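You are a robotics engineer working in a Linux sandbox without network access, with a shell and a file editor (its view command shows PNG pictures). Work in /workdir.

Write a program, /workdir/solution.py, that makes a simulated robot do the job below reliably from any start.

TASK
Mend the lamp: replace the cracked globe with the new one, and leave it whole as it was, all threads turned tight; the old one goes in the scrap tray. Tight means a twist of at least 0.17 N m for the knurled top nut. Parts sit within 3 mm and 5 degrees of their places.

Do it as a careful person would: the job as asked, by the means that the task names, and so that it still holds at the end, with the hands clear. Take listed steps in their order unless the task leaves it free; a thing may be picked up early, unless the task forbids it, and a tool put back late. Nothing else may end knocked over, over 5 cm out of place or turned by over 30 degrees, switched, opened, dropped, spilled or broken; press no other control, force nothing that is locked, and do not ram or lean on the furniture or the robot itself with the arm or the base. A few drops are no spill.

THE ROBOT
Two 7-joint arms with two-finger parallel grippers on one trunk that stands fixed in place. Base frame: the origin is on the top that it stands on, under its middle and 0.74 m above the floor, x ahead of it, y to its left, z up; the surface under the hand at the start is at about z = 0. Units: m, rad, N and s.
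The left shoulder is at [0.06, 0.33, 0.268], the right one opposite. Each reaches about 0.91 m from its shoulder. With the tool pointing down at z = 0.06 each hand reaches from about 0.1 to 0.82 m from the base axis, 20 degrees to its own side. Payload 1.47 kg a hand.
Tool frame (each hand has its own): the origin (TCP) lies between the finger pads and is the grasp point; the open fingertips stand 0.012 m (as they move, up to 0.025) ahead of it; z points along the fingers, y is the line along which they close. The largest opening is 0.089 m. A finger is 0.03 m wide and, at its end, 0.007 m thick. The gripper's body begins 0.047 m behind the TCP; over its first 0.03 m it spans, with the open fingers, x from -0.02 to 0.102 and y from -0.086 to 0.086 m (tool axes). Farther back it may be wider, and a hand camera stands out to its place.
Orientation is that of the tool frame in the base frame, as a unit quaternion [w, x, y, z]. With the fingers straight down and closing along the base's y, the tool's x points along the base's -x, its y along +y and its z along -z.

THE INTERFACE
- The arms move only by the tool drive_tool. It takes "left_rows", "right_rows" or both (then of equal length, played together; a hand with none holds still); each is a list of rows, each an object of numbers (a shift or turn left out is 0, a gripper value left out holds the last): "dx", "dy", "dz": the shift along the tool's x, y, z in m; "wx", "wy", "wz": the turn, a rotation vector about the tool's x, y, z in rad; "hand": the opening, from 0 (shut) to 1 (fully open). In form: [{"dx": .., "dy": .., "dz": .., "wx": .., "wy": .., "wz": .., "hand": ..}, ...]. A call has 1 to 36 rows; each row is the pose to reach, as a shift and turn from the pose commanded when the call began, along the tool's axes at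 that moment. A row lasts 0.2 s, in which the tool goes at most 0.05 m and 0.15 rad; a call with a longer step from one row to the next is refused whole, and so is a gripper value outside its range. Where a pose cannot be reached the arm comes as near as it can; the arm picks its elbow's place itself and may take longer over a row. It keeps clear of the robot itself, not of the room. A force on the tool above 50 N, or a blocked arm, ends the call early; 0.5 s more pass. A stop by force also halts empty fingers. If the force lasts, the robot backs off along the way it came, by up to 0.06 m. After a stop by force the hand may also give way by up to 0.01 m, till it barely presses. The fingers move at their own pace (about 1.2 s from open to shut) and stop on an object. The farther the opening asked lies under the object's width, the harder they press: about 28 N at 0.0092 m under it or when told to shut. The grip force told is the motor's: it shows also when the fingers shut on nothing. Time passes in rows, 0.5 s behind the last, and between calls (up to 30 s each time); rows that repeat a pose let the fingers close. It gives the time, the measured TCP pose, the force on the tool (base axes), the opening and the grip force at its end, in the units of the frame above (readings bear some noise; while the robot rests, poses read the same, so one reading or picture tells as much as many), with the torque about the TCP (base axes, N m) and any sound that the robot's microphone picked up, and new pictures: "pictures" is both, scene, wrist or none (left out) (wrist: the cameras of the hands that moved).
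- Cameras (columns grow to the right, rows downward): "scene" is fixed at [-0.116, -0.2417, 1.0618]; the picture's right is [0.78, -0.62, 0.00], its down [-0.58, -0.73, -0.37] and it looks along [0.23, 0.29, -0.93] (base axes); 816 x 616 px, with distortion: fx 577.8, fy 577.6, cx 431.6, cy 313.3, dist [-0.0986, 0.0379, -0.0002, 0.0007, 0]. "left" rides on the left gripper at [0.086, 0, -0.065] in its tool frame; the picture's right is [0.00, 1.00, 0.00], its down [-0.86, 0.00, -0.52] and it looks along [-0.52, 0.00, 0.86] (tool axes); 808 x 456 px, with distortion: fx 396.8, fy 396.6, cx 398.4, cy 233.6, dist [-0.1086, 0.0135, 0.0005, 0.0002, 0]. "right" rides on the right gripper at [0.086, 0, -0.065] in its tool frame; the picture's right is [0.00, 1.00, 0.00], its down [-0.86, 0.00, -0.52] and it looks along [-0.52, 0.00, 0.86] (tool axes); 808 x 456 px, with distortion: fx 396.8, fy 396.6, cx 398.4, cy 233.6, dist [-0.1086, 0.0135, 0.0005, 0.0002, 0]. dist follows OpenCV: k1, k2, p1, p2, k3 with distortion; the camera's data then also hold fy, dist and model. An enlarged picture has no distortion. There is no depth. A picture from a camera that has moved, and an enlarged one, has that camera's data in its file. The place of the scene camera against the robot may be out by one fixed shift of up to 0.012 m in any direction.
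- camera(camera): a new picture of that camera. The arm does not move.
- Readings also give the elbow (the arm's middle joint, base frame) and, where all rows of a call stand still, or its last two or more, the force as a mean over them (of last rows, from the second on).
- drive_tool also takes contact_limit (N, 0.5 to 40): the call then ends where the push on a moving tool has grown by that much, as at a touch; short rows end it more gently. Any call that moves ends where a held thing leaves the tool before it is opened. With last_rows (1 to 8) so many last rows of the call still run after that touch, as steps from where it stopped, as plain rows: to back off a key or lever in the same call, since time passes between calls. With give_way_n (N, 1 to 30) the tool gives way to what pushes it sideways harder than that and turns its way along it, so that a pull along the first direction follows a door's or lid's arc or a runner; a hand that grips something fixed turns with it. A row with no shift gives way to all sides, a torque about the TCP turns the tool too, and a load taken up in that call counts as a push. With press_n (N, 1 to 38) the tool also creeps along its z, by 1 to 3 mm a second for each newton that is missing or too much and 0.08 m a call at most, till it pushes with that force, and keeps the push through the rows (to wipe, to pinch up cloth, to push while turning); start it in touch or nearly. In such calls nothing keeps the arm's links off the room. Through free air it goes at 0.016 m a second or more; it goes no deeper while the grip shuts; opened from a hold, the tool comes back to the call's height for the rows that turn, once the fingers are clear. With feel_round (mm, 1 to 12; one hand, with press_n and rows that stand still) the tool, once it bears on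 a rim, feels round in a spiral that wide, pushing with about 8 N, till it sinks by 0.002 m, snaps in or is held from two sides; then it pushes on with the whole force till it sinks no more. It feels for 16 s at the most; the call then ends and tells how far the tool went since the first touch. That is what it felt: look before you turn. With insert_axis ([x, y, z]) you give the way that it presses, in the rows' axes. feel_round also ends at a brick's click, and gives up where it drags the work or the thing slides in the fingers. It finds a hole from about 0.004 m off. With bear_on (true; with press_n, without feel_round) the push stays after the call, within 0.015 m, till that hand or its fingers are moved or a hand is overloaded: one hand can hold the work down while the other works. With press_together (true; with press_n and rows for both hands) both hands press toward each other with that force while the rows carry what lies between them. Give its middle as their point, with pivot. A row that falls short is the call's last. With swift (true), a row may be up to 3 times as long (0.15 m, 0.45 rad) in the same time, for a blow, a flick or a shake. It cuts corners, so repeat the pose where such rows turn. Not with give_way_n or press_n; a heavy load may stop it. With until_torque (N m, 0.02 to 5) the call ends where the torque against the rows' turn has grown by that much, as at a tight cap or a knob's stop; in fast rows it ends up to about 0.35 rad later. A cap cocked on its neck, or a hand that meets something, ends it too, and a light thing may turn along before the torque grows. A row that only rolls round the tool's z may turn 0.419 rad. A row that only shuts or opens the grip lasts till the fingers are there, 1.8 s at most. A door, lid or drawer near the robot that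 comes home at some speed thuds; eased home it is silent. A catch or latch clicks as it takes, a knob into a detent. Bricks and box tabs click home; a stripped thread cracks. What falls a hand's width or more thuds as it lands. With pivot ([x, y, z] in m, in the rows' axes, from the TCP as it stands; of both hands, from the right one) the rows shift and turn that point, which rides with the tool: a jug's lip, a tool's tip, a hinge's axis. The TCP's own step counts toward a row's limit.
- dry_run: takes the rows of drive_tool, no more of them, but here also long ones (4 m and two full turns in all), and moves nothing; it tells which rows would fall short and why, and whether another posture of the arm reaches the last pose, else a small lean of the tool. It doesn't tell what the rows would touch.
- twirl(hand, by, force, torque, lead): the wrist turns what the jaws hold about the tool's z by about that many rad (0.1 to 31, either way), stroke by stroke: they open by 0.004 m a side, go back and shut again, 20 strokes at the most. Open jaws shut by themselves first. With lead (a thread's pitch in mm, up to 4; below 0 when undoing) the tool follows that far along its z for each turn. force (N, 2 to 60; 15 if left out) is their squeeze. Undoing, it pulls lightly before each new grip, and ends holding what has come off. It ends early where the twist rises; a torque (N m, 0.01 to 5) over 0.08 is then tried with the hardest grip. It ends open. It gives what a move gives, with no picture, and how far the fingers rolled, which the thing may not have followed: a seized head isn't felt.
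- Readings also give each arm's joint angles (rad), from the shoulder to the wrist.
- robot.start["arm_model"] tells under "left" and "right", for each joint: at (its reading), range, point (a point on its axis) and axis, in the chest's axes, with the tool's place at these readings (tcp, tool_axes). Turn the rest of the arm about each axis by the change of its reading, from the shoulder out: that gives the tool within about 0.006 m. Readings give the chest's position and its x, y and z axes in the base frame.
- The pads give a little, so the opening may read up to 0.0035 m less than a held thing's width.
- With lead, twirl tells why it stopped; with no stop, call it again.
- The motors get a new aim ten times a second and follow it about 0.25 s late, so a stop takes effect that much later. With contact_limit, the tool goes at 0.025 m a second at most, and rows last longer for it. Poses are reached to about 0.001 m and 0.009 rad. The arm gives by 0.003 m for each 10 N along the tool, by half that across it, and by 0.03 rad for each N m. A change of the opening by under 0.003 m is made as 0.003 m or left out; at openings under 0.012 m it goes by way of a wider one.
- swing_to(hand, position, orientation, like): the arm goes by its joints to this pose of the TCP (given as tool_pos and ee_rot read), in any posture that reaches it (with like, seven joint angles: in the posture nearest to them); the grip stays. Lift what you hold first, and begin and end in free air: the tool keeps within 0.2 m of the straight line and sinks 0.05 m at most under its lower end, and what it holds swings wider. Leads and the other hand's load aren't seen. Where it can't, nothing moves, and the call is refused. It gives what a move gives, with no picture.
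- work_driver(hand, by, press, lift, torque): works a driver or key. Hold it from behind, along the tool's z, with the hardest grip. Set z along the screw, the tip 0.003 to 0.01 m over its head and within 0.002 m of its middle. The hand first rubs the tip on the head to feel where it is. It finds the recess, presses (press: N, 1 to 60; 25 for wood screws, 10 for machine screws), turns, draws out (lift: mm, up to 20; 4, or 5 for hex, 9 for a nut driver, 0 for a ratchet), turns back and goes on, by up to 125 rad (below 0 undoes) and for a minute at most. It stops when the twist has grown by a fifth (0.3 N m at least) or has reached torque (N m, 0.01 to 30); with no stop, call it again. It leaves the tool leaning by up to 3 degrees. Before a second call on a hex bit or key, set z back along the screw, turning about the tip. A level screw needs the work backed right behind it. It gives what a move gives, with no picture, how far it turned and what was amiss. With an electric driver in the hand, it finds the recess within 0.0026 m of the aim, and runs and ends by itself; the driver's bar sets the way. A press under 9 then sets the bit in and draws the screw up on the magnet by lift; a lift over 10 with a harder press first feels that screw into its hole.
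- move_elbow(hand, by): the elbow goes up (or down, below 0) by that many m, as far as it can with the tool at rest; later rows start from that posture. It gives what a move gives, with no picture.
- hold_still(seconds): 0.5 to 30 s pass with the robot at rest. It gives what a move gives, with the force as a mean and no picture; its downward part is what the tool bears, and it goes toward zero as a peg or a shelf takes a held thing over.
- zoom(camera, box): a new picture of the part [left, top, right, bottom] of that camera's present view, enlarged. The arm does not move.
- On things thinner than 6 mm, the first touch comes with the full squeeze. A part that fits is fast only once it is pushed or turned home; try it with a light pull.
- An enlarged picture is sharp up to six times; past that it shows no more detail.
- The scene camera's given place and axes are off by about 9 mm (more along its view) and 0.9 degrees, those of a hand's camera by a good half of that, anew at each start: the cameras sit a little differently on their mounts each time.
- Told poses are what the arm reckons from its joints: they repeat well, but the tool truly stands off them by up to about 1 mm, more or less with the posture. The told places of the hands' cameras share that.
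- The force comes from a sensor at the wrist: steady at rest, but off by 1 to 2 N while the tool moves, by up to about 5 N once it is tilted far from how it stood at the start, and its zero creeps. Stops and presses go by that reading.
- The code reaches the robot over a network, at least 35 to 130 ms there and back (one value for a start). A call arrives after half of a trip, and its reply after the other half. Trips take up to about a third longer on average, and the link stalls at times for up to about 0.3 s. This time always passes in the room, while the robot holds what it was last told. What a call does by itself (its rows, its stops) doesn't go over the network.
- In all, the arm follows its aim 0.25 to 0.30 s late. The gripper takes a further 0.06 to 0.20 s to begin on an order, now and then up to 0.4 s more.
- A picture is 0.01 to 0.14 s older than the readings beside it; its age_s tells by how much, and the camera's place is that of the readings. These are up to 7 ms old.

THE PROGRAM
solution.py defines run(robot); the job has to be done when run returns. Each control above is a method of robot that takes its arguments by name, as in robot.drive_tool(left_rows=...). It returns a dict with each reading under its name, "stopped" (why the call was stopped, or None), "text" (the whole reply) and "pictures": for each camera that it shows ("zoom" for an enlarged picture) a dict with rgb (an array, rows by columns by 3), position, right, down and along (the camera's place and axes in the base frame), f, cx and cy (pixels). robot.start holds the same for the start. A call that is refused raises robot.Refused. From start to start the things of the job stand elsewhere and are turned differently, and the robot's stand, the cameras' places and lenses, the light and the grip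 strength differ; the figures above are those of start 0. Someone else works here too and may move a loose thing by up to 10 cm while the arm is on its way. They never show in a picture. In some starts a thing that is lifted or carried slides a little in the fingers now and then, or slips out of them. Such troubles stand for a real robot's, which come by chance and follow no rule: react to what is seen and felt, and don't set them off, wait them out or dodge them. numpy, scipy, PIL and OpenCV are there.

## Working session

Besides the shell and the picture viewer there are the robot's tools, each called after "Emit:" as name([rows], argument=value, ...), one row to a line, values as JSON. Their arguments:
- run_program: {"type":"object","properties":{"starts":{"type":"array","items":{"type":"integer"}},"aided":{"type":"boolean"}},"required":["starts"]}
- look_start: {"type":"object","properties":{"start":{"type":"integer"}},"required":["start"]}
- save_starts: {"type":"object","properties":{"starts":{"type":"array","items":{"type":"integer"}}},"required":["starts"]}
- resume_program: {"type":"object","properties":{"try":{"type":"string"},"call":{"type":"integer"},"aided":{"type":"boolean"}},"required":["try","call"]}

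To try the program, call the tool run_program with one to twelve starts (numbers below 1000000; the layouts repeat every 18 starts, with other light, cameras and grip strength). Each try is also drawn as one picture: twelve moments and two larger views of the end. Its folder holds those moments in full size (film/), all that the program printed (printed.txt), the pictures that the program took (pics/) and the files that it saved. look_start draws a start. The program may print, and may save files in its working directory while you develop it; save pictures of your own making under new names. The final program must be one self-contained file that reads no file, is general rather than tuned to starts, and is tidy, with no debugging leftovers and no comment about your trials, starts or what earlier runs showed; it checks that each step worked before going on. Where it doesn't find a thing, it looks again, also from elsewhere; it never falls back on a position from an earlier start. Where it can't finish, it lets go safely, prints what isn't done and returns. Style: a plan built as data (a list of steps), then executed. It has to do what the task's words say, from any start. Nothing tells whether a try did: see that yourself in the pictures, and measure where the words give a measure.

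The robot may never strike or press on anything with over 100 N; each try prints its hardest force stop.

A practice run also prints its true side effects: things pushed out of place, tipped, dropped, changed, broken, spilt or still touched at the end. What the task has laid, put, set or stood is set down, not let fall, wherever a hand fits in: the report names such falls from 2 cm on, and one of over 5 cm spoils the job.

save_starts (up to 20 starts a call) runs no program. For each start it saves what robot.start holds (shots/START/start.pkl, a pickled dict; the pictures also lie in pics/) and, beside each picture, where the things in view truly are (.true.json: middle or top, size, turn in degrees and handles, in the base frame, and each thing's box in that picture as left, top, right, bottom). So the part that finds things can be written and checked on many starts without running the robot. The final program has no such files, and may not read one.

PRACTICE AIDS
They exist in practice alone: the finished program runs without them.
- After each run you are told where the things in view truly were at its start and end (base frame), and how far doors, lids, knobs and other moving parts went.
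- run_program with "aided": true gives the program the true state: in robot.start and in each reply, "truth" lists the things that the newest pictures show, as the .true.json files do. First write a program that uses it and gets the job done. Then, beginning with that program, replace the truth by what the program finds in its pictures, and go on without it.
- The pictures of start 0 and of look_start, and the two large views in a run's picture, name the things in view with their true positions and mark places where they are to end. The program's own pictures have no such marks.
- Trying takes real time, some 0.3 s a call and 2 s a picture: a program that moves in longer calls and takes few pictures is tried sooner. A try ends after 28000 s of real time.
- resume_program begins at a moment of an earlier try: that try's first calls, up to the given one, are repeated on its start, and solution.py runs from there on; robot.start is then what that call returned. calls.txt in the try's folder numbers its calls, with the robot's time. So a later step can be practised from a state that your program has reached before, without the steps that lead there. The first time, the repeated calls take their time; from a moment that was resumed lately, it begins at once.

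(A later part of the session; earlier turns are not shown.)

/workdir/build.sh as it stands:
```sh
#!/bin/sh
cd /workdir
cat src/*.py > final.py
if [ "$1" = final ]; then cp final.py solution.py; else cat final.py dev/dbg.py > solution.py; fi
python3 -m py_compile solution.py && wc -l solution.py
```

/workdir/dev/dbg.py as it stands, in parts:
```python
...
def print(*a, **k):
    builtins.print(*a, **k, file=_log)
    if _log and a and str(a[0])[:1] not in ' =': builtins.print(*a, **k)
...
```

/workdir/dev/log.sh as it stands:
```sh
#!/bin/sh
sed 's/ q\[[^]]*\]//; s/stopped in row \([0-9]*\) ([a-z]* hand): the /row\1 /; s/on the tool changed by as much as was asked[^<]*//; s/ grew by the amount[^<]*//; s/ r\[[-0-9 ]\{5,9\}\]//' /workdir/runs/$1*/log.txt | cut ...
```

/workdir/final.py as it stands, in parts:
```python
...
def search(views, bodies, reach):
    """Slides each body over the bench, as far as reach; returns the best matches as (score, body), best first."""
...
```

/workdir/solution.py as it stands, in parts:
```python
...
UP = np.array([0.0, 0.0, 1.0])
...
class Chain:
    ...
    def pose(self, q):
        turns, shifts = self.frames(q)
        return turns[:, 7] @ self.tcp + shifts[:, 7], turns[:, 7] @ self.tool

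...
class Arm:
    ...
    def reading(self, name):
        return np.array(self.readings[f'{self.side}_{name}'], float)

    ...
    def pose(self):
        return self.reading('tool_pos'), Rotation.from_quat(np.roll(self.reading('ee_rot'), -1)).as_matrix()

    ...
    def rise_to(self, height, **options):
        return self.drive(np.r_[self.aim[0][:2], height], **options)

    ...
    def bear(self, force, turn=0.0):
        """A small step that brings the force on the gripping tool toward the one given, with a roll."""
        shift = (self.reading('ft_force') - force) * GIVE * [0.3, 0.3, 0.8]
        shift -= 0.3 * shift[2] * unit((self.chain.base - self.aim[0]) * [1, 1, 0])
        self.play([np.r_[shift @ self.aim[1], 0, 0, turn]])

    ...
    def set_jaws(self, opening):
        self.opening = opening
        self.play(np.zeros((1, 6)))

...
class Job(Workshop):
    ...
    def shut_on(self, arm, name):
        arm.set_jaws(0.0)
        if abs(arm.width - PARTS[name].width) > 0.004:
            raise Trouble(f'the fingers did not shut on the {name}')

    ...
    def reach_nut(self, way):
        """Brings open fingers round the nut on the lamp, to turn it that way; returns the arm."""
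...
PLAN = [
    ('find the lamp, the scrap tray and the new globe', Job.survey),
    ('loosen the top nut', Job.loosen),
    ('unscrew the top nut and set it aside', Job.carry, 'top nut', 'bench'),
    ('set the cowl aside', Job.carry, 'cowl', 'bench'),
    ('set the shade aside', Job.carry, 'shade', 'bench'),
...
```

```bash
cd /workdir; dev/log.sh 024_start45 190 | awk '/==== step 9/,0' | head -100
```

```text
==== step 9 start the top nut on its thread at call 143
 take left cost 8.8 roll 0.0 top nut
 travel left cost 8.8 roll 0.0
  #144 t429 l swing  p[350.0 421.3 340.3] e[-0.6 1.3 0.3] w74.0/0 F[-0.9 0.4 -0.3] T-0.01
  #145 camera {'camera': 'left'}
    fit nut v[31] foot[349.9 421.1 0.0] d[-0.7 1.1 0.0] tilt[-0 0] found 0.93
  #146 t431 l rows8 wz0.00  p[349.2 421.1 59.3] e[-0.7 -0.0 0.3] w44.8/0 F[-0.3 0.0 0.0] T-0.02
  #147 camera {'camera': 'left'}
    fit nut v[32] foot[350.2 420.0 0.0] d[0.4 -1.2 0.0] tilt[-0 0] found 0.91
  #148 t434 l rows7 wz0.00 {'contact': 5} p[350.2 420.4 26.8] e[-0.0 0.4 0.0] w44.8/0 F[-0.3 -0.3 -0.4] T-0.01
  #149 t435 l rows1 wz0.00  p[350.0 420.4 26.9] e[-0.2 0.4 0.1] w23.2/27 F[-0.5 -0.3 -0.5] T-0.02
  #150 t438 l rows8 wz0.00  p[349.2 419.7 339.7] e[-1.0 -0.3 -0.3] w23.2/28 F[-0.5 -0.1 -1.2] T-0.02 <nut [350 420 322] y85 t0>
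 travel left cost 0.6 roll 3.2
  #151 t439 l swing  p[419.7 297.3 340.3] e[0.5 -1.0 0.3] w23.2/28 F[-0.1 -0.2 -0.9] T-0.02 <nut [420 297 323] y71 t0>
 put_on_lamp left cost 0.6 roll 3.2
  #152 t440 l rows2 wz0.00  p[428.0 290.3 271.0] e[-0.2 -0.1 -0.3] w23.2/28 F[-0.7 0.0 -1.0] T-0.01 <nut [429 290 254] y71 t0>
  #153 camera {'camera': 'left'}
    fit nut v[33] foot[428.0 289.7 244.2] d[-0.0 -0.5 -0.0] tilt[-0 -0] found 0.41
    fit nut v[33] foot[430.0 288.0 241.4] d[-2.5 -0.4 2.8] tilt[-10 9] found 0.87
    fit lamp v[33] foot[419.6 298.5 -0.0] d[0.3 0.3 -0.0] tilt[-0 0] found 0.86
  #154 t442 l rows1 wz0.00  p[417.3 300.9 273.8] e[-0.3 0.2 -0.3] w23.2/28 F[-0.3 -0.2 -1.3] T-0.01 <nut [418 300 256] y71 t0>
  #155 t443 l rows3 wz0.00 {'contact': 5} p[417.9 300.6 259.0] e[0.3 -0.1 -0.1] w23.2/28 F[-0.5 -0.5 -0.9] T-0.02 <nut [419 300 242] y71 t0>
  #156 t445 l rows10 wz0.00 {'contact': 3.5} p[418.3 300.5 248.2] e[0.7 -0.2 8.4] w23.2/28 F[1.4 -0.5 -1.3] T0.00 STOP row8 force <nut [419 300 231] y71 t1>
  #157 t448 l rows13 wz3.20 {'press_n': 4, 'until_t': 0.08} p[418.9 300.2 246.8] e[1.3 -0.5 -1.4] w23.2/28 F[1.9 -1.8 3.6] T0.00 <nut [419 301 229] y-112 t0>
  #158 t450 l rows12 wz0.00 {'contact': np.float64(8.8)} p[417.8 301.2 246.7] e[0.2 0.5 -12.1] w23.2/28 F[1.3 -0.7 -2.7] T-0.02 STOP row8 force <new [419 301 134] y-17 t0> <shade [418 301 17
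  #159 t451 l rows1 wz0.00  p[418.2 301.2 246.6] e[0.6 0.5 -0.2] w23.2/27 F[2.0 -0.6 -1.4] T-0.03
  #160 t452 l rows1 wz0.00  p[418.2 301.2 246.6] e[0.6 0.5 -0.2] w44.4/0 F[-0.1 -0.2 -0.3] T-0.02 <nut [419 301 229] y-112 t0>
  #161 t454 l rows3 wz0.00  p[417.3 300.8 340.1] e[-0.3 0.1 0.1] w44.4/0 F[-0.1 -0.2 -1.1] T-0.02
==== step 10 run the top nut down at call 161
 travel left cost 1.4 roll 3.2
  #162 t456 l swing  p[419.6 298.6 339.9] e[0.0 0.1 -0.1] w44.4/0 F[-0.5 -0.3 -0.2] T-0.03
  #163 camera {'camera': 'left'}
    fit lamp v[34] foot[418.4 300.4 -0.0] d[-1.2 1.9 0.0] tilt[-0 0] found 0.84
  #164 t458 l rows2 wz0.00  p[418.1 300.7 279.6] e[-0.3 0.3 -0.1] w44.4/0 F[-0.3 0.0 -0.4] T-0.01
  #165 camera {'camera': 'left'}
    fit lamp v[35] foot[418.3 300.5 -0.0] d[-0.1 0.1 0.0] tilt[-0 0] found 0.73
  #166 t460 l rows7 wz0.00 {'contact': 5} p[418.0 300.6 247.7] e[-0.3 0.1 0.2] w44.4/0 F[-0.6 -0.3 -0.2] T-0.02
  #167 t529 l twirl 31.0 rolled 19.722  p[416.1 300.0 245.5] e[-2.2 -0.5 -2.0] w37.6/0 F[-0.3 0.0 -0.6] T-0.02 <new [415 300 134] y-25 t0> <shade [414 299 179] y81 t0> <cowl [414 299 207] y-
  #168 t591 l twirl 31.0 rolled 15.708  p[412.3 301.3 243.1] e[-3.8 1.3 -2.4] w35.6/0 F[-0.7 0.3 -0.3] T-0.02 <new [411 301 134] y-36 t0> <shade [411 301 179] y70 t0> <cowl [410 301 207] y-8
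  #169 t611 l twirl 31.0 rolled 0.192  p[411.8 300.9 242.9] e[-0.5 -0.4 -0.2] w35.6/0 F[-0.2 -0.1 -0.3] T-0.02 STOP the twist at the wrist rose to the torque asked for
  #170 t612 l rows3 wz0.00  p[411.3 300.7 340.5] e[-0.5 -0.2 0.5] w35.6/0 F[-0.5 0.1 -0.8] T-0.01
==== step 11 turn the top nut tight at call 170
 travel left cost 1.6 roll 3.2
  #171 t615 l swing  p[418.0 300.8 339.9] e[-0.3 0.3 -0.1] w35.6/0 F[-0.3 -0.1 -0.2] T-0.03
  #172 camera {'camera': 'left'}
    fit lamp v[36] foot[410.2 300.9 -0.0] d[-8.1 0.4 0.0] tilt[-0 0] found 0.83
  #173 t616 l rows2 wz0.00  p[410.4 300.9 273.9] e[0.2 0.0 -0.1] w44.4/0 F[-0.6 -0.1 -0.3] T-0.01
  #174 camera {'camera': 'left'}
    fit lamp v[37] foot[410.1 301.1 -0.0] d[-0.1 0.2 0.0] tilt[-0 0] found 0.85
  #175 t618 l rows7 wz0.00 {'contact': 5} p[410.1 301.3 241.6] e[-0.0 0.2 -0.2] w44.4/0 F[-0.7 -0.1 -0.3] T-0.01
 wrench left  
  #176 t620 l rows1 wz0.00  p[409.9 301.8 241.5] e[-0.2 0.7 -0.3] w24.8/28 F[-1.3 1.8 -0.2] T-0.01
  #177 t621 l rows1 wz0.00  p[409.9 301.8 241.5] e[-0.1 0.4 -0.3] w24.8/28 F[-0.8 1.0 -0.3] T0.00
  #178 t621 l rows1 wz0.00  p[409.9 301.8 241.5] e[0.4 0.2 1.2] w24.8/28 F[-1.5 0.4 2.1] T0.00
  #179 t622 l rows1 wz0.00  p[409.9 301.8 241.5] e[1.1 0.0 3.3] w24.8/28 F[-0.6 -0.5 5.2] T0.01
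  #180 t623 l rows1 wz0.00  p[409.7 301.8 241.5] e[1.5 0.0 5.4] w24.8/28 F[1.4 0.4 7.7] T-0.02
  #181 t624 l rows1 wz0.00  p[409.7 301.9 241.6] e[1.6 0.0 6.9] w24.8/28 F[-1.4 -1.2 11.8] T0.00
  #182 t625 l rows1 wz0.00  p[409.6 301.8 241.6] e[1.5 0.1 6.4] w24.8/28 F[0.7 0.8 9.7] T-0.03
  #183 t625 l rows1 wz0.06  p[409.6 301.9 241.5] e[1.4 0.1 6.8] w24.8/29 F[-1.6 -0.5 11.8] T0.07
  #184 t626 l rows1 wz0.06  p[409.7 301.9 241.5] e[1.5 0.1 6.2] w24.8/28 F[0.1 1.2 9.3] T0.06
  #185 t627 l rows1 wz0.06  p[409.7 302.0 241.4] e[1.5 -0.0 6.8] w24.8/28 F[-1.9 -1.0 11.9] T0.08
  #186 t628 l rows1 wz0.06  p[409.6 302.0 241.4] e[1.5 0.2 6.2] w24.8/28 F[0.5 1.2 9.3] T0.09
  #187 t629 l rows1 wz0.06  p[409.6 302.1 241.3] e[1.4 0.0 6.8] w24.8/28 F[-1.4 -0.5 11.7] T0.09
  #188 t630 l rows1 wz0.06  p[409.5 302.1 241.3] e[1.3 0.1 6.3] w24.8/28 F[0.6 0.7 9.6] T0.10
  #189 t630 l rows1 wz0.06  p[410.1 301.8 240.9] e[1.9 -0.4 6.4] w24.8/28 F[-0.6 -0.9 10.7] T0.09
  #190 t631 l rows1 wz0.06  p[409.8 301.8 240.5] e[1.5 -0.2 6.0] w24.8/28 F[0.3 1.1 9.2] T0.09
  #191 t632 l rows1 wz0.06  p[409.8 302.0 239.8] e[1.6 -0.3 6.1] w24.4/27 F[-0.9 -1.2 10.9] T0.04
  #192 t633 l rows1 wz0.06  p[409.6 302.0 239.4] e[1.4 -0.1 5.6] w24.0/28 F[0.2 0.5 9.0] T0.02
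  #193 t634 l rows1 wz0.06  p[409.9 302.1 238.9] e[1.8 -0.1 5.9] w23.6/28 F[1.3 1.6 9.2] T-0.07
  #194 t634 l rows1 wz0.06  p[410.4 302.0 238.8] e[2.1 -0.5 6.5] w23.2/28 F[-1.1 -1.1 11.8] T0.08
  #195 t635 l rows1 wz0.06  p[410.4 302.0 238.8] e[2.0 -0.3 6.0] w23.2/28 F[0.9 0.2 9.8] T0.11
  #196 t636 l rows1 wz0.06  p[410.4 301.9 239.0] e[1.9 -0.5 6.6] w23.2/29 F[-1.7 -0.9 11.9] T0.12
  #197 t637 l rows1 wz0.06  p[410.3 301.9 239.0] e[1.8 -0.3 6.0] w23.2/28 F[0.7 1.3 9.6] T0.13
  #198 t638 l rows1 wz0.06  p[410.3 301.9 239.0] e[1.7 -0.6 6.6] w23.2/28 F[-0.2 -1.0 10.4] T0.14
  #199 t638 l rows1 wz0.06  p[410.4 301.9 239.0] e[1.7 -0.4 6.7] w23.2/28 F[-1.6 -1.2 12.3] T0.17
  #200 t639 l rows1 wz0.06  p[410.4 301.9 239.0] e[1.7 -0.2 5.9] w23.2/28 F[0.1 0.6 10.0] T0.20
  #201 t640 l rows1 wz0.06  p[410.4 301.9 239.0] e[1.6 -0.3 6.3] w23.2/28 F[-0.7 -0.6 10.2] T0.19
  #202 t641 l rows1 wz0.06  p[410.5 301.9 239.0] e[1.8 -0.3 6.5] w23.2/28 F[0.0 0.8 10.1] T0.17
  #203 t642 l rows1 wz0.06  p[410.5 301.8 239.0] e[1.8 -0.5 6.8] w23.2/28 F[-1.2 -0.8 10.4] T0.17
  #204 t642 l rows1 wz0.06  p[410.6 301.8 238.9] e[2.0 -0.4 6.8] w23.2/28 F[-1.0 0.9 11.7] T0.20
  #205 t643 l rows1 wz0.00  p[410.6 301.8 238.9] e[1.0 -0.5 3.2] w23.2/27 F[-1.4 -0.5 5.1] T0.12
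  #206 t644 l rows1 wz0.00  p[410.4 301.7 239.0] e[0.1 -0.5 0.7] w23.2/28 F[2.0 -1.4 -0.2] T0.02
  #207 t645 l rows1 wz0.00  p[410.5 301.7 239.0] e[-0.3 -0.2 0.7] w23.2/28 F[-0.3 -0.2 0.0] T0.00
  #208 t646 l rows1 wz0.00  p[410.5 301.7 238.9] e[-0.3 -0.2 0.6] w44.4/0 F[-0.7 -0.2 -0.3] T-0.02
  #209 t647 l rows3 wz0.00  p[410.6 301.5 340.0] e[0.1 -0.2 0.0] w44.4/0 F[-0.7 -0.1 -0.8] T-0.02
==== step 12 take the hands clear and look the lamp over at call 209
  #210 camera {'camera': 'left'}
    fit lamp v[38] foot[409.9 300.8 -0.0] d[-0.2 -0.3 -0.0] tilt[-0 0] found 0.79
    fit lamp v[38] foot[409.9 300.8 -0.0] d[-0.0 0.0 -0.0] tilt[-0 0] found 0.80
The lamp is mended.
real 870 cpu 59 sim 647.3 pics 39 MB 410
```

```bash
cd /workdir; cat > dev/tw.py <<'E'
import sys,re,glob
for f in sorted(sum([glob.glob(f'/workdir/runs/{a}*/log.txt') for a in sys.argv[1:]],[])):
    print(f.split('/')[-2]); row=None
    for l in open(f):
        if l.startswith(' wrench'): row=[]
        elif row is not None:
            m=re.search(r'wz(-?[\d.]+) .*p\[\S+ \S+ (\S+)\].* w([\d.]+)/(\d+) F\[\S+ \S+ (\S+)\] T(\S+)',l)
            if m and 'rows1' in l:
                t=re.search(r'<tank [^>]* (y\S+)',l)
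                if abs(float(m[1]))>0 or not row: row.append((m[2],m[3],m[6],t[1] if t else ''))
            else:
                print('  T',' '.join(f'{float(r[2])*100:.0f}{"/"+r[3] if r[3] else ""}' for r in row)); print('    w',row[0][1],'->',row[-1][1],' z',row[0][0],'->',row[-1][0]); row=None
E
python3 dev/tw.py 024; grep -h twirl runs/024*/log.txt | sed 's/ q\[[^]]*\]//; s/<\(new\|old\|shade\|cowl\)[^>]*>//g' | cut -c1-220
```

```text
024_start36
  T -2 -25 -17 -8 -12 -1 -26 -25 -17 -10 -6
    w 24.8 -> 23.2  z 241.8 -> 239.3
024_start37
  T -2 -25 -20 -15 -9 -3 -1
    w 24.4 -> 24.4  z 241.8 -> 241.6
  T 0 9 9 10 5 10 7 2 4 4 14 16 16 17 19 18 18 17 22
    w 24.8 -> 23.2  z 241.2 -> 239.2
024_start41
  T -4 -23 -20 -15 -8 -2 -2
    w 23.2 -> 23.2  z 242.0 -> 242.0
  T -1 8 9 9 9 13 16 15 20 15 13 8 4 1 -8 4 13 19
    w 24.8 -> 23.2  z 241.6 -> 238.5
024_start45
  T 1 -5 1 -15 -24 -20 -14 -8 -3
    w 24.8 -> 23.2  z 241.8 -> 239.3
  T -1 7 6 8 9 9 10 9 9 4 2 -7 8 11 12 13 14 17 20 19 17 17 20
    w 24.8 -> 23.2  z 241.5 -> 238.9
024_start48
  T 1 3 -6 -24 -21 -17 -11 -3 -3
    w 24.5 -> 23.0  z 241.3 -> 239.9
  T -5 5 6 9 8 11 12 12 16 17 14 15 25
    w 23.8 -> 23.0  z 242.5 -> 241.5
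024_start49
  T 2 -13 -24 -21 -14 -9 -3
    w 24.0 -> 23.1  z 241.7 -> 240.7
  #40 t124 l twirl -25.0 rolled -16.406  p[129.9 -49.9 243.2] e[-0.3 0.3 2.4] r[-12 -10 -2441] w37.6/0 F[-0.5 -0.2 -0.1] T-0.01 <nut [130 -50 226] y156 t0>
  #41 t198 l twirl -25.0 rolled -15.708  p[129.5 -49.5 244.7] e[-0.4 0.4 1.5] r[-3 -14 -6] w37.6/0 F[-0.4 0.0 0.1] T0.00 <nut [130 -50 229] y-36 t0>
  #42 t242 l twirl -25.0 rolled -9.425  p[130.1 -50.1 250.7] e[0.6 -0.6 6.0] r[11 -4 -5] w23.2/28 F[-0.5 -0.1 -0.7] T0.01 STOP it has come off its thread and is still held <nut [131 -50 234] y144 t2>
  #36 t124 r twirl -25.0 rolled -15.882  p[438.8 -197.4 244.0] e[0.8 -0.1 3.2] r[5 -13 -2972] w38.0/0 F[0.1 -0.4 0.0] T0.01 <nut [438 -198 226] y-1 t0>
  #37 t199 r twirl -25.0 rolled -15.708  p[438.8 -197.6 246.3] e[0.0 -0.2 2.3] r[16 -6 8] w38.0/0 F[0.1 -0.1 0.1] T0.00 <nut [438 -198 229] y180 t0>
  #38 t285 r twirl -25.0 rolled -10.856  p[437.8 -196.4 248.3] e[-1.0 1.2 2.0] r[43 21 -2758] w38.0/0 F[0.3 -0.1 0.2] T0.00 <tank [437 -197 112] y-175 t0>
  #165 t593 r twirl 31.0 rolled 19.722  p[438.7 -195.4 243.3] e[-0.4 -1.9 -4.2] r[9 4 2254] w38.0/0 F[-0.4 0.6 0.3] T0.01   <nut [439 -196 226] y-55 t0> <tank [439 -196 112] y-180 t0>
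  #166 t665 r twirl 31.0 rolled 14.818  p[437.3 -194.1 241.1] e[-1.4 1.3 -2.2] r[14 2 1378] w37.6/0 F[-0.5 0.1 0.2] T0.01 STOP the twist at the wrist rose to the torque asked for    <nut [437 -195 223] y142 t0> <tank [43
  #39 t134 l twirl -25.0 rolled -16.406  p[130.7 -149.6 243.6] e[0.4 -1.1 2.8] r[-11 14 -2453] w37.6/0 F[-0.1 0.1 -0.2] T0.00 <nut [130 -150 226] y165 t0>
  #40 t208 l twirl -25.0 rolled -15.708  p[130.8 -149.0 245.3] e[0.1 0.6 1.7] r[-13 1 -6] w36.8/0 F[0.3 -0.2 0.3] T0.00 <nut [130 -149 229] y-9 t0>
  #41 t239 l twirl -25.0 rolled -6.283  p[130.1 -148.5 250.6] e[-0.7 0.5 5.3] r[-4 -9 0] w23.2/28 F[0.2 0.1 -0.3] T0.00 STOP it has come off its thread and is still held <nut [129 -149 235] y-4 t1>
  #171 t541 l twirl 31.0 rolled 19.024  p[133.6 -148.0 243.8] e[0.9 0.2 -3.7] r[14 10 2960] w37.1/0 F[0.0 0.2 0.5] T0.00 <nut [133 -149 226] y152 t0>
  #172 t603 l twirl 31.0 rolled 15.708  p[132.8 -148.0 240.6] e[-0.8 0.0 -3.2] r[8 2 -9] w36.5/0 F[-0.4 0.6 0.5] T-0.01 <nut [132 -149 224] y-37 t0>
  #173 t625 l twirl 31.0 rolled 0.716  p[133.1 -148.1 240.9] e[0.3 -0.1 0.3] r[48 2 3138] w36.0/0 F[0.0 -0.2 0.5] T-0.01 STOP the twist at the wrist rose to the torque asked for
  #38 t116 l twirl -25.0 rolled -16.057  p[420.2 299.8 243.9] e[0.5 0.3 3.1] r[-13 -10 -2792] w35.6/0 F[-0.2 0.2 -0.3] T0.00 <nut [420 300 226] y-43 t0>
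  #39 t188 l twirl -25.0 rolled -15.708  p[420.3 299.5 246.6] e[0.1 -0.3 2.7] r[8 -14 -6] w35.6/0 F[-0.1 -0.3 -0.2] T-0.01 <nut [420 300 229] y137 t0>
  #40 t219 l twirl -25.0 rolled -6.981  p[420.0 299.8 252.2] e[-0.3 0.3 5.6] r[3 5 708] w23.2/28 F[-0.5 -0.3 -0.9] T-0.01 STOP it has come off its thread and is still held <nut [420 300 234] y177 t0> <leaf [223 24 133] y
  #167 t529 l twirl 31.0 rolled 19.722  p[416.1 300.0 245.5] e[-2.2 -0.5 -2.0] r[2 5 2247] w37.6/0 F[-0.3 0.0 -0.6] T-0.02    <nut [414 300 226] y-150 t0> <tank [414 300 112] y82 t0>
  #168 t591 l twirl 31.0 rolled 15.708  p[412.3 301.3 243.1] e[-3.8 1.3 -2.4] r[3 -3 -20] w35.6/0 F[-0.7 0.3 -0.3] T-0.02    <nut [411 302 224] y30 t0> <tank [411 302 112] y71 t0>
  #169 t611 l twirl 31.0 rolled 0.192  p[411.8 300.9 242.9] e[-0.5 -0.4 -0.2] r[-2 4 2898] w35.6/0 F[-0.2 -0.1 -0.3] T-0.02 STOP the twist at the wrist rose to the torque asked for
  #46 t140 r twirl -25.0 rolled -16.406  p[70.0 150.0 243.9] e[0.7 0.6 3.1] r[9 7 -2446] w38.2/0 F[-0.2 0.0 0.0] T-0.01 <nut [70 150 226] y-17 t0>
  #47 t216 r twirl -25.0 rolled -15.813  p[69.8 150.2 246.5] e[-0.2 0.2 2.6] r[2 8 68] w37.4/0 F[0.0 0.0 -0.1] T-0.01 <nut [70 150 229] y171 t0>
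  #48 t261 r twirl -25.0 rolled -9.25  p[69.5 149.5 253.3] e[-0.3 -0.7 6.8] r[-11 8 -173] w24.5/28 F[0.2 0.0 -0.7] T-0.02 STOP it has come off its thread and is still held <nut [70 150 235] y-18 t1>
  #183 t583 r twirl 31.0 rolled 19.199  p[69.9 150.8 245.8] e[1.0 1.2 -1.7] r[9 6 2784] w38.2/0 F[-0.2 0.1 -0.1] T-0.01  <nut [70 151 226] y108 t0>
  #184 t646 r twirl 31.0 rolled 15.533  p[69.4 149.8 243.4] e[-0.5 -1.0 -2.4] r[9 -12 169] w38.2/0 F[-0.2 0.4 0.1] T-0.02 <nut [70 150 224] y-63 t0>
  #185 t667 r twirl 31.0 rolled 0.017  p[69.6 149.6 242.9] e[0.2 -0.2 -0.5] r[-12 -14 2993] w38.2/0 F[-0.2 0.1 -0.1] T-0.02 STOP the twist at the wrist rose to the torque asked for
  #39 t131 l twirl -25.0 rolled -16.232  p[220.5 -300.2 243.2] e[0.1 -0.5 2.4] r[-18 -7 -2623] w37.2/0 F[-0.2 0.0 0.1] T0.00 <nut [220 -300 226] y-31 t0>
  #40 t194 l twirl -25.0 rolled -12.566  p[219.0 -302.3 244.9] e[-1.5 -2.1 1.7] r[-2 -7 -3] w36.3/0 F[-0.2 -0.4 0.3] T0.00   <nut [219 -302 228] y-25 t0>  <tank [219 -302 112] y93 t0>
  #41 t265 l twirl -25.0 rolled -10.856  p[220.9 -303.7 247.7] e[1.9 -1.4 2.8] r[-14 -32 -2772] w35.7/0 F[-0.1 -0.3 0.3] T0.00   <nut [221 -304 230] y-127 t0>  <tank [220 -304 112] y133 t0>
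```

```bash
cd /workdir; grep -n "leaf" runs/024_start45/log.txt | cut -c1-330; grep -n "twirl\| r swing" runs/024_start45/log.txt | grep -o "^[0-9]*:  #[0-9]* t[0-9]* . [a-z]*\|q\[[^]]*\]" | paste - -; head -30 runs/024_start45/log.txt | cut -c1-220
```

```text
67:  #40 t219 l twirl -25.0 rolled -6.981  p[420.0 299.8 252.2] e[-0.3 0.3 5.6] r[3 5 708] w23.2/28 F[-0.5 -0.3 -0.9] T-0.01 q[-1.15 -0.79 0.96 2.31 0.63 1.40 3.00] STOP it has come off its thread and is still held <nut [420 300 234] y177 t0> <leaf [223 24 133] y95 t0>
65:  #38 t116 l twirl	q[-0.34 -0.40 0.37 2.36 0.16 1.17 2.73]
66:  #39 t188 l twirl	q[-0.38 -0.42 0.41 2.36 0.18 1.17 2.71]
67:  #40 t219 l twirl	q[-1.15 -0.79 0.96 2.31 0.63 1.40 3.00]
274:  #167 t529 l twirl	q[1.38 -0.87 -0.99 2.32 -0.70 1.44 -3.06]
275:  #168 t591 l twirl	q[1.39 -0.90 -0.99 2.33 -0.72 1.46 -3.06]
276:  #169 t611 l twirl	q[0.69 -0.48 -0.53 2.39 -0.25 1.18 -0.59]
==== step 0 find the lamp, the scrap tray and the new globe at call 0
 hunt lamp 
    search lamp v[0, 1, 2] 0.75: 0.68[417 297] 0.11[309 147] 0.11[507 399]
 hunt tray 
    search Tray v[0, 1, 2] 0.75: 0.68[471 33] 0.49[483 33] 0.47[465 33]
 hunt new globe 
    search new v[0, 1, 2] 0.75: 0.82[387 513] 0.23[21 -339] 0.21[819 -651]
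 travel left cost 1.8 roll -3.2
  #1 t8 l swing  p[417.6 297.3 339.9] e[0.6 0.3 -0.1] r[-0 9 1] w88.8/0 F[-0.1 -0.6 -0.1] T0.00 q[0.65 -0.45 -0.44 2.10 -0.18 1.46 -1.84] <tank [420 300 112] y90 t0> <tray [470 40 20] y128 t0>
  #2 camera {'camera': 'left'}
    search lamp v[3] 0.15: 0.77[412 284] 0.12[364 328] 0.11[418 206]
 calibrate left lamp 
  #3 t13 l rows19 wz-2.45  p[412.8 283.4 282.9] e[0.3 -0.1 -0.1] r[-1 4 4] w88.8/0 F[-0.4 -0.3 0.1] T0.00 q[0.18 -0.41 -0.04 2.29 -0.02 1.27 0.48]
  #4 camera {'camera': 'left'}
  #5 t16 l rows14 wz-1.75  p[416.6 296.8 339.7] e[-0.4 -0.2 -0.3] r[2 -1 3] w88.8/0 F[-0.5 -0.4 -0.3] T-0.01 q[-0.11 -0.41 0.16 2.12 0.07 1.43 2.11]
  #6 camera {'camera': 'left'}
    fit lamp v[3, 4, 5] foot[419.6 299.8 -0.0] d[7.1 16.3 -0.0] tilt[0 -0] found 0.91 mount[0.6 10.0 5.8 -12.5 3.9 1.7]
find the lamp, the scrap tray and the new globe: the left camera is set
 recover 
  #7 camera {'camera': 'scene'}
    search lamp v[6] 0.06: 0.59[427 295]
    search Tray v[0, 1, 2, 3, 4, 5, 6] 0.09: 0.64[476 34] 0.57[472 34] 0.52[470 34]
    search new v[0, 1, 2, 3, 4, 5, 6] 0.09: 0.90[392 506]
==== step 1 loosen the top nut at call 7
 travel left cost 3.5 roll -3.2
  #8 t24 l swing  p[419.5 299.9 340.1] e[-0.1 0.1 0.1] r[-1 -2 3] w88.8/0 F[-0.1 -0.4 -0.1] T0.00 q[0.43 -0.42 -0.27 2.11 -0.11 1.43 -0.51]
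  #9 camera {'camera': 'left'}
    fit lamp v[7] foot[419.7 299.6 0.0] d[0.0 -0.1 0.0] tilt[0 0] found 0.93
  #10 t26 l rows2 wz0.00  p[419.4 299.9 274.0] e[-0.3 0.3 0.0] r[1 2 1] w44.8/0 F[0.1 -0.3 -0.1] T0.01 q[0.41 -0.41 -0.28 2.29 -0.12 1.25 -0.51]
  #11 camera {'camera': 'left'}
```

View /workdir/runs/024_start45/film.png

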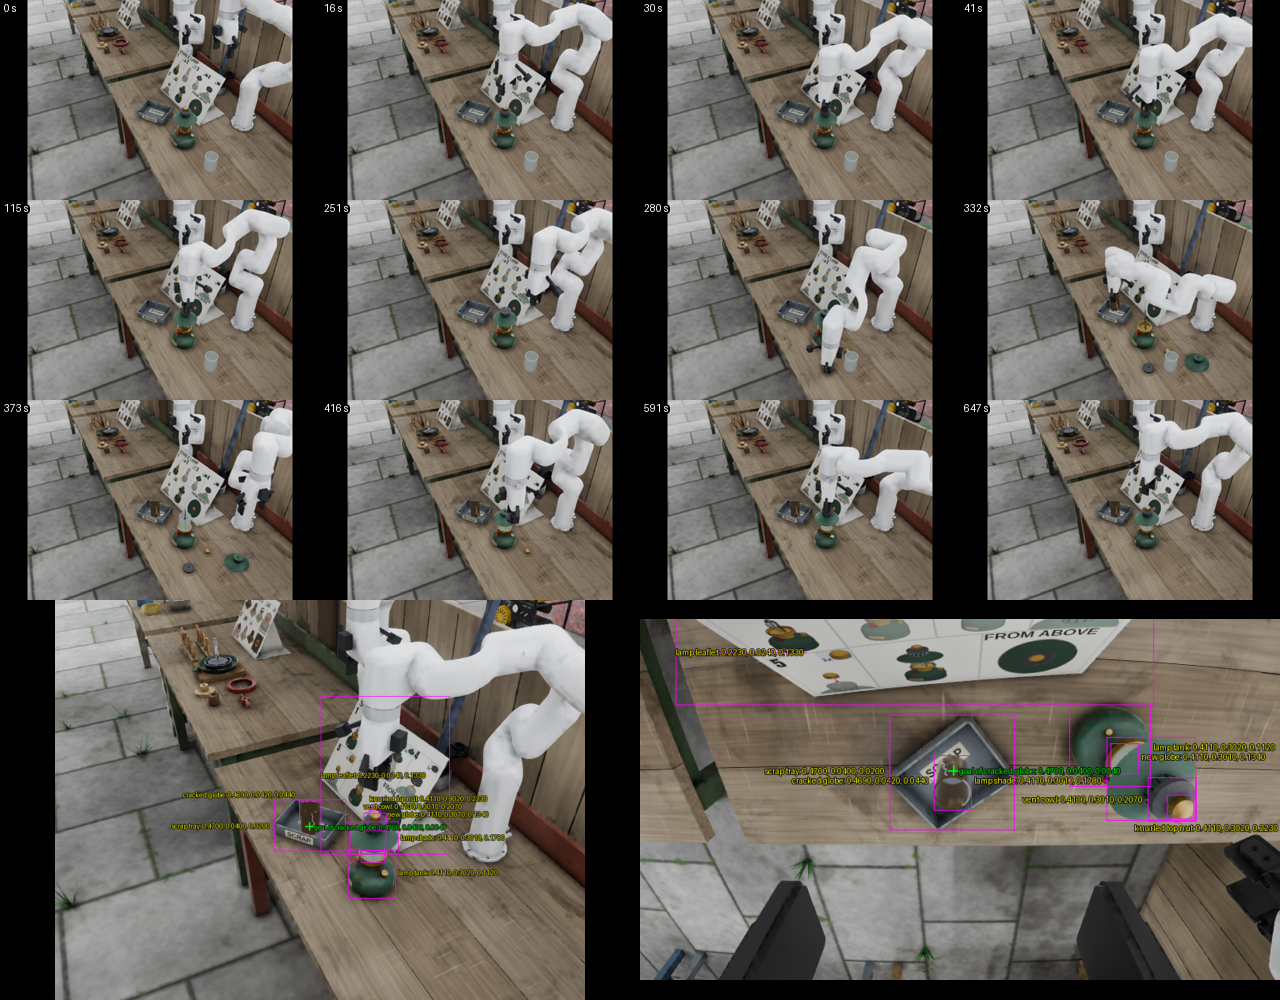

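```bash
cd /workdir; cat > dev/exp3.py <<'E'
def _truth(job):
    T={t['name']:t for t in job.readings.get('truth') or []}
    return ' '.join(f"{k[-4:]} y{T[k]['yaw']} z{T[k]['centre'][2]} t{T[k]['tilt']}" for k in ('knurled top nut','vent cowl','lamp shade','lamp tank') if k in T)
def exp(job):
    arm = job.reach_nut(1)
    print('  ', [t for t in job.readings['truth'] if 'nut' in t['name']])
    def go(step, n, stop, push):
        force, torque = arm.reading('ft_force'), arm.reading('ft_torque')[2]
        job.shut_on(arm, 'top nut')
        for share in (0, 0.3, 0.6, 0.9, 1, 1): arm.bear(force + share * push * UP)
        for k in range(n):
            arm.bear(force + push * UP, step)
            T = arm.reading('ft_torque')[2] - torque
            print(f' X {k} T{T:.3f} w{arm.width*1e3:.1f} z{arm.pose[0][2]*1e3:.1f} roll{np.degrees(np.arctan2(arm.pose[1][1,0],arm.pose[1][0,0])):.1f}', _truth(job))
            if stop(k, T): break
        for share in (0.4, 0, 0): arm.bear(force + share * push * UP)
        arm.set_jaws(0.045); arm.aim = arm.pose; arm.rise_to(0.2415); print(' X released', _truth(job))
    go(0.06, 32, lambda k, T: T > 0.27, 11)
    go(-0.03, 26, lambda k, T: k > 8 and T > -0.04, 11)
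    go(0.06, 22, lambda k, T: T > 0.27, 11)
    go(-0.03, 8, lambda k, T: False, 11)
PLAN[11:] = [('exp', exp)]
E
ls runs/024_start45/state_11*; echo /workdir/runs/024_start45/state_11_call170.pkl > dev/resume.txt; ./build.sh; cat dev/exp3.py >> solution.py
```

```text
runs/024_start45/state_11_call170.pkl
1577 solution.py
```

Emit:
resume_program(try="024_start45", call=170, aided=true)

```text
start 45: the program ran to its end; ended at 721 s after 126 calls; force stops 0; side effects: none; picture: runs/025_start45/film.png
truly, at the start (base frame, m): new globe middle [0.391, 0.502, 0.04], turned 16.0 degrees; lamp shade middle [0.42, 0.3, 0.179], turned 90.0 degrees; vent cowl middle [0.42, 0.3, 0.207], turned 90.0 degrees; knurled top nut middle [0.42, 0.3, 0.224], turned 90.0 degrees; cracked globe middle [0.42, 0.3, 0.134], turned 90.0 degrees; scrap tray top [0.47, 0.04, 0.004], turned 128.0 degrees; lamp leaflet middle [0.218, 0.022, 0.133], turned 96.0 degrees
truly, at the end (base frame, m): new globe middle [0.409, 0.301, 0.134], turned -25.0 degrees; lamp shade middle [0.409, 0.3, 0.178], turned 81.0 degrees; vent cowl middle [0.408, 0.301, 0.207], turned -77.0 degrees; knurled top nut middle [0.409, 0.301, 0.223], turned -44.0 degrees; cracked globe middle [0.469, 0.042, 0.044], turned -31.0 degrees; scrap tray top [0.47, 0.04, 0.004], turned 128.0 degrees; lamp tank middle [0.409, 0.301, 0.112], turned 82.0 degrees; scrap tray middle [0.47, 0.04, 0.02], turned 128.0 degrees; lamp leaflet middle [0.223, 0.024, 0.133], turned 95.0 degrees
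The lamp is mended.
real 280 cpu 2 sim 721.3 pics 38 MB 189
```

```bash
cd /workdir; grep "^ X\|name" runs/025_start45/log.txt | sed 's/ z0.[0-9]* t[0-9.]*//2g' | cut -c1-220; grep "wz0.06" runs/025_start45/log.txt | head -3 | cut -c1-200
```

```text
   [{'name': 'knurled top nut', 'centre': [0.411, 0.302, 0.224], 'size': [0.025, 0.025, 0.019], 'yaw': 16.0, 'tilt': 0, 'foot_top_z': [0.214, 0.233]}]
 X 0 T0.100 w24.8 z241.2 roll11.9  nut y12.0 z0.223 t0 cowl y-88.0 hade y70.0 tank y71.0
 X 1 T0.090 w24.8 z241.1 roll8.6  nut y9.0 z0.223 t0 cowl y-88.0 hade y70.0 tank y71.0
 X 2 T0.100 w24.8 z241.1 roll5.2  nut y6.0 z0.223 t0 cowl y-88.0 hade y70.0 tank y71.0
 X 3 T0.110 w24.8 z241.1 roll2.1  nut y3.0 z0.223 t0 cowl y-88.0 hade y70.0 tank y71.0
 X 4 T0.110 w24.8 z241.0 roll-1.6  nut y-1.0 z0.223 t0 cowl y-88.0 hade y70.0 tank y71.0
 X 5 T0.100 w24.8 z241.0 roll-5.0  nut y-4.0 z0.223 t0 cowl y-88.0 hade y70.0 tank y71.0
 X 6 T0.140 w24.8 z241.0 roll-8.1  nut y-7.0 z0.223 t0 cowl y-88.0 hade y70.0 tank y71.0
 X 7 T0.100 w24.8 z240.4 roll-12.1  nut y-7.0 z0.223 t0 cowl y-88.0 hade y70.0 tank y71.0
 X 8 T0.070 w24.8 z239.9 roll-15.3  nut y-7.0 z0.223 t0 cowl y-88.0 hade y70.0 tank y71.0
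 X 9 T0.060 w24.4 z239.7 roll-18.8  nut y-8.0 z0.223 t0 cowl y-88.0 hade y70.0 tank y71.0
 X 10 T0.000 w24.0 z239.2 roll-22.1  nut y-8.0 z0.223 t0 cowl y-88.0 hade y70.0 tank y71.0
 X 11 T-0.010 w23.6 z238.9 roll-25.9  nut y-8.0 z0.223 t0 cowl y-88.0 hade y70.0 tank y71.0
 X 12 T0.140 w23.2 z238.8 roll-29.1  nut y-8.0 z0.223 t0 cowl y-88.0 hade y70.0 tank y71.0
 X 13 T0.130 w23.2 z238.8 roll-32.2  nut y-11.0 z0.223 t0 cowl y-88.0 hade y70.0 tank y71.0
 X 14 T0.140 w23.2 z238.8 roll-35.7  nut y-15.0 z0.223 t0 cowl y-88.0 hade y70.0 tank y71.0
 X 15 T0.160 w23.2 z238.8 roll-39.2  nut y-18.0 z0.223 t0 cowl y-88.0 hade y70.0 tank y71.0
 X 16 T0.200 w23.2 z238.8 roll-42.7  nut y-21.0 z0.223 t0 cowl y-88.0 hade y70.0 tank y71.0
 X 17 T0.200 w23.2 z238.8 roll-46.2  nut y-25.0 z0.223 t0 cowl y-88.0 hade y70.0 tank y71.0
 X 18 T0.180 w23.2 z238.8 roll-49.5  nut y-28.0 z0.223 t0 cowl y-88.0 hade y70.0 tank y71.0
 X 19 T0.190 w23.2 z238.8 roll-53.0  nut y-31.0 z0.223 t0 cowl y-89.0 hade y69.0 tank y70.0
 X 20 T0.200 w23.2 z238.8 roll-56.3  nut y-34.0 z0.223 t0 cowl y-89.0 hade y69.0 tank y70.0
 X 21 T0.230 w23.2 z238.7 roll-59.7  nut y-37.0 z0.223 t0 cowl y-89.0 hade y69.0 tank y70.0
 X 22 T0.230 w23.2 z238.7 roll-63.3  nut y-41.0 z0.223 t0 cowl y-89.0 hade y69.0 tank y70.0
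 X 23 T0.230 w23.2 z238.7 roll-66.7  nut y-44.0 z0.223 t0 cowl y-89.0 hade y69.0 tank y70.0
 X 24 T0.270 w23.2 z238.7 roll-70.1  nut y-47.0 z0.223 t0 cowl y-90.0 hade y68.0 tank y69.0
 X 25 T0.260 w23.2 z238.7 roll-73.6  nut y-51.0 z0.223 t0 cowl y-90.0 hade y68.0 tank y69.0
 X 26 T0.270 w23.2 z238.8 roll-76.9  nut y-54.0 z0.223 t0 cowl y-90.0 hade y68.0 tank y69.0
 X 27 T0.250 w23.2 z238.8 roll-80.2  nut y-58.0 z0.223 t0 cowl y-90.0 hade y68.0 tank y69.0
 X 28 T0.280 w23.2 z238.8 roll-83.8  nut y-61.0 z0.223 t0 cowl y-90.0 hade y68.0 tank y69.0
 X released  nut y-62.0 z0.223 t0 cowl y-90.0 hade y68.0 tank y69.0
 X 0 T-0.290 w23.2 z241.8 roll-83.4  nut y-62.0 z0.223 t0 cowl y-90.0 hade y68.0 tank y69.0
 X 1 T-0.310 w23.2 z241.6 roll-81.8  nut y-61.0 z0.223 t0 cowl y-90.0 hade y68.0 tank y69.0
 X 2 T-0.380 w23.6 z241.5 roll-80.2  nut y-60.0 z0.223 t0 cowl y-89.0 hade y69.0 tank y70.0
 X 3 T-0.310 w23.6 z241.3 roll-78.1  nut y-59.0 z0.223 t0 cowl y-88.0 hade y71.0 tank y71.0
 X 4 T-0.320 w23.6 z241.3 roll-76.6  nut y-57.0 z0.223 t0 cowl y-87.0 hade y72.0 tank y73.0
 X 5 T-0.320 w23.6 z241.1 roll-74.5  nut y-56.0 z0.223 t0 cowl y-85.0 hade y73.0 tank y74.0
 X 6 T-0.350 w23.6 z241.1 roll-73.3  nut y-55.0 z0.223 t0 cowl y-84.0 hade y74.0 tank y75.0
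 X 7 T-0.280 w23.6 z240.9 roll-71.2  nut y-54.0 z0.223 t0 cowl y-83.0 hade y75.0 tank y76.0
 X 8 T-0.330 w24.0 z240.7 roll-69.7  nut y-54.0 z0.223 t0 cowl y-83.0 hade y75.0 tank y76.0
 X 9 T-0.360 w24.0 z240.5 roll-68.0  nut y-53.0 z0.223 t0 cowl y-83.0 hade y75.0 tank y76.0
 X 10 T-0.340 w24.4 z240.1 roll-66.2  nut y-53.0 z0.223 t0 cowl y-83.0 hade y75.0 tank y76.0
 X 11 T-0.310 w24.4 z239.9 roll-64.4  nut y-53.0 z0.223 t0 cowl y-83.0 hade y76.0 tank y77.0
 X 12 T-0.270 w24.4 z239.7 roll-62.9  nut y-53.0 z0.223 t0 cowl y-83.0 hade y76.0 tank y77.0
 X 13 T-0.260 w24.8 z239.7 roll-61.0  nut y-53.0 z0.223 t0 cowl y-83.0 hade y76.0 tank y77.0
 X 14 T-0.230 w24.8 z239.4 roll-59.3  nut y-53.0 z0.223 t0 cowl y-83.0 hade y76.0 tank y77.0
 X 15 T-0.170 w24.8 z239.1 roll-57.4  nut y-53.0 z0.223 t0 cowl y-83.0 hade y76.0 tank y77.0
 X 16 T-0.160 w24.8 z239.0 roll-55.5  nut y-51.0 z0.223 t0 cowl y-83.0 hade y76.0 tank y77.0
 X 17 T-0.160 w24.8 z239.0 roll-54.2  nut y-50.0 z0.223 t0 cowl y-83.0 hade y76.0 tank y77.0
 X 18 T-0.180 w24.8 z239.0 roll-52.4  nut y-48.0 z0.223 t0 cowl y-83.0 hade y76.0 tank y77.0
 X 19 T-0.170 w24.8 z239.0 roll-50.6  nut y-47.0 z0.223 t0 cowl y-83.0 hade y76.0 tank y77.0
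 X 20 T-0.170 w24.8 z239.0 roll-48.8  nut y-45.0 z0.223 t0 cowl y-83.0 hade y76.0 tank y77.0
 X 21 T-0.170 w24.8 z239.0 roll-47.2  nut y-44.0 z0.223 t0 cowl y-82.0 hade y76.0 tank y77.0
 X 22 T-0.160 w24.8 z239.0 roll-45.5  nut y-42.0 z0.223 t0 cowl y-82.0 hade y76.0 tank y77.0
 X 23 T-0.170 w24.8 z239.0 roll-43.7  nut y-41.0 z0.223 t0 cowl y-82.0 hade y76.0 tank y77.0
 X 24 T-0.160 w24.8 z239.0 roll-41.6  nut y-38.0 z0.223 t0 cowl y-82.0 hade y76.0 tank y77.0
 X 25 T-0.160 w24.8 z239.0 roll-40.1  nut y-37.0 z0.223 t0 cowl y-82.0 hade y76.0 tank y77.0
 X released  nut y-37.0 z0.223 t0 cowl y-82.0 hade y76.0 tank y77.0
 X 0 T0.130 w24.8 z241.2 roll-42.6  nut y-37.0 z0.223 t0 cowl y-82.0 hade y76.0 tank y77.0
 X 1 T0.080 w24.8 z240.7 roll-46.2  nut y-37.0 z0.223 t0 cowl y-82.0 hade y76.0 tank y77.0
 X 2 T0.020 w24.4 z240.2 roll-49.7  nut y-37.0 z0.223 t0 cowl y-82.0 hade y76.0 tank y77.0
 X 3 T-0.010 w24.0 z239.7 roll-53.2  nut y-37.0 z0.223 t0 cowl y-82.0 hade y76.0 tank y77.0
 X 4 T-0.070 w23.6 z239.0 roll-57.1  nut y-37.0 z0.223 t0 cowl y-82.0 hade y76.0 tank y77.0
 X 5 T0.180 w23.2 z238.9 roll-59.7  nut y-38.0 z0.223 t0 cowl y-82.0 hade y76.0 tank y77.0
 X 6 T0.190 w23.2 z238.9 roll-63.2  nut y-41.0 z0.223 t0 cowl y-82.0 hade y76.0 tank y77.0
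 X 7 T0.200 w23.2 z238.9 roll-66.6  nut y-44.0 z0.223 t0 cowl y-82.0 hade y76.0 tank y77.0
 X 8 T0.210 w23.2 z238.9 roll-69.9  nut y-48.0 z0.223 t0 cowl y-83.0 hade y76.0 tank y77.0
 X 9 T0.310 w23.2 z238.8 roll-73.5  nut y-51.0 z0.223 t0 cowl y-83.0 hade y76.0 tank y77.0
 X released  nut y-51.0 z0.223 t0 cowl y-83.0 hade y76.0 tank y76.0
 X 0 T-0.240 w23.2 z241.7 roll-73.0  nut y-51.0 z0.223 t0 cowl y-83.0 hade y76.0 tank y76.0
 X 1 T-0.350 w23.2 z241.6 roll-71.8  nut y-51.0 z0.223 t0 cowl y-83.0 hade y76.0 tank y77.0
 X 2 T-0.260 w23.6 z241.5 roll-69.7  nut y-50.0 z0.223 t0 cowl y-82.0 hade y77.0 tank y78.0
 X 3 T-0.370 w23.6 z241.3 roll-68.1  nut y-50.0 z0.223 t0 cowl y-82.0 hade y77.0 tank y78.0
 X 4 T-0.200 w23.6 z241.2 roll-65.9  nut y-48.0 z0.223 t0 cowl y-80.0 hade y78.0 tank y79.0
 X 5 T-0.360 w23.6 z241.1 roll-64.6  nut y-47.0 z0.223 t0 cowl y-79.0 hade y79.0 tank y80.0
 X 6 T-0.350 w23.6 z241.0 roll-62.8  nut y-45.0 z0.223 t0 cowl y-77.0 hade y81.0 tank y82.0
 X 7 T-0.350 w24.0 z240.8 roll-61.3  nut y-45.0 z0.223 t0 cowl y-77.0 hade y81.0 tank y82.0
 X released  nut y-44.0 z0.223 t0 cowl y-77.0 hade y81.0 tank y82.0
  #183 t626 l rows1 wz0.06  p[409.6 301.7 241.2] e[1.6 -0.0 6.7] r[-1 -10 1] w24.8/28 F[-0.6 0.9 11.4] T0.08 q[0.41 -0.44 -0.29 2.41 -0.13 1.15 0.41]
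  #184 t626 l rows1 wz0.06  p[409.7 301.9 241.1] e[1.6 -0.0 6.4] r[-5 -8 3] w24.8/28 F[-1.8 -0.5 11.4] T0.07 q[0.45 -0.45 -0.33 2.41 -0.15 1.15 0.36]
  #185 t627 l rows1 wz0.06  p[409.7 301.9 241.1] e[1.7 0.1 6.1] r[-4 -8 3] w24.8/28 F[0.6 0.4 9.2] T0.08 q[0.46 -0.45 -0.34 2.41 -0.15 1.15 0.31]
```

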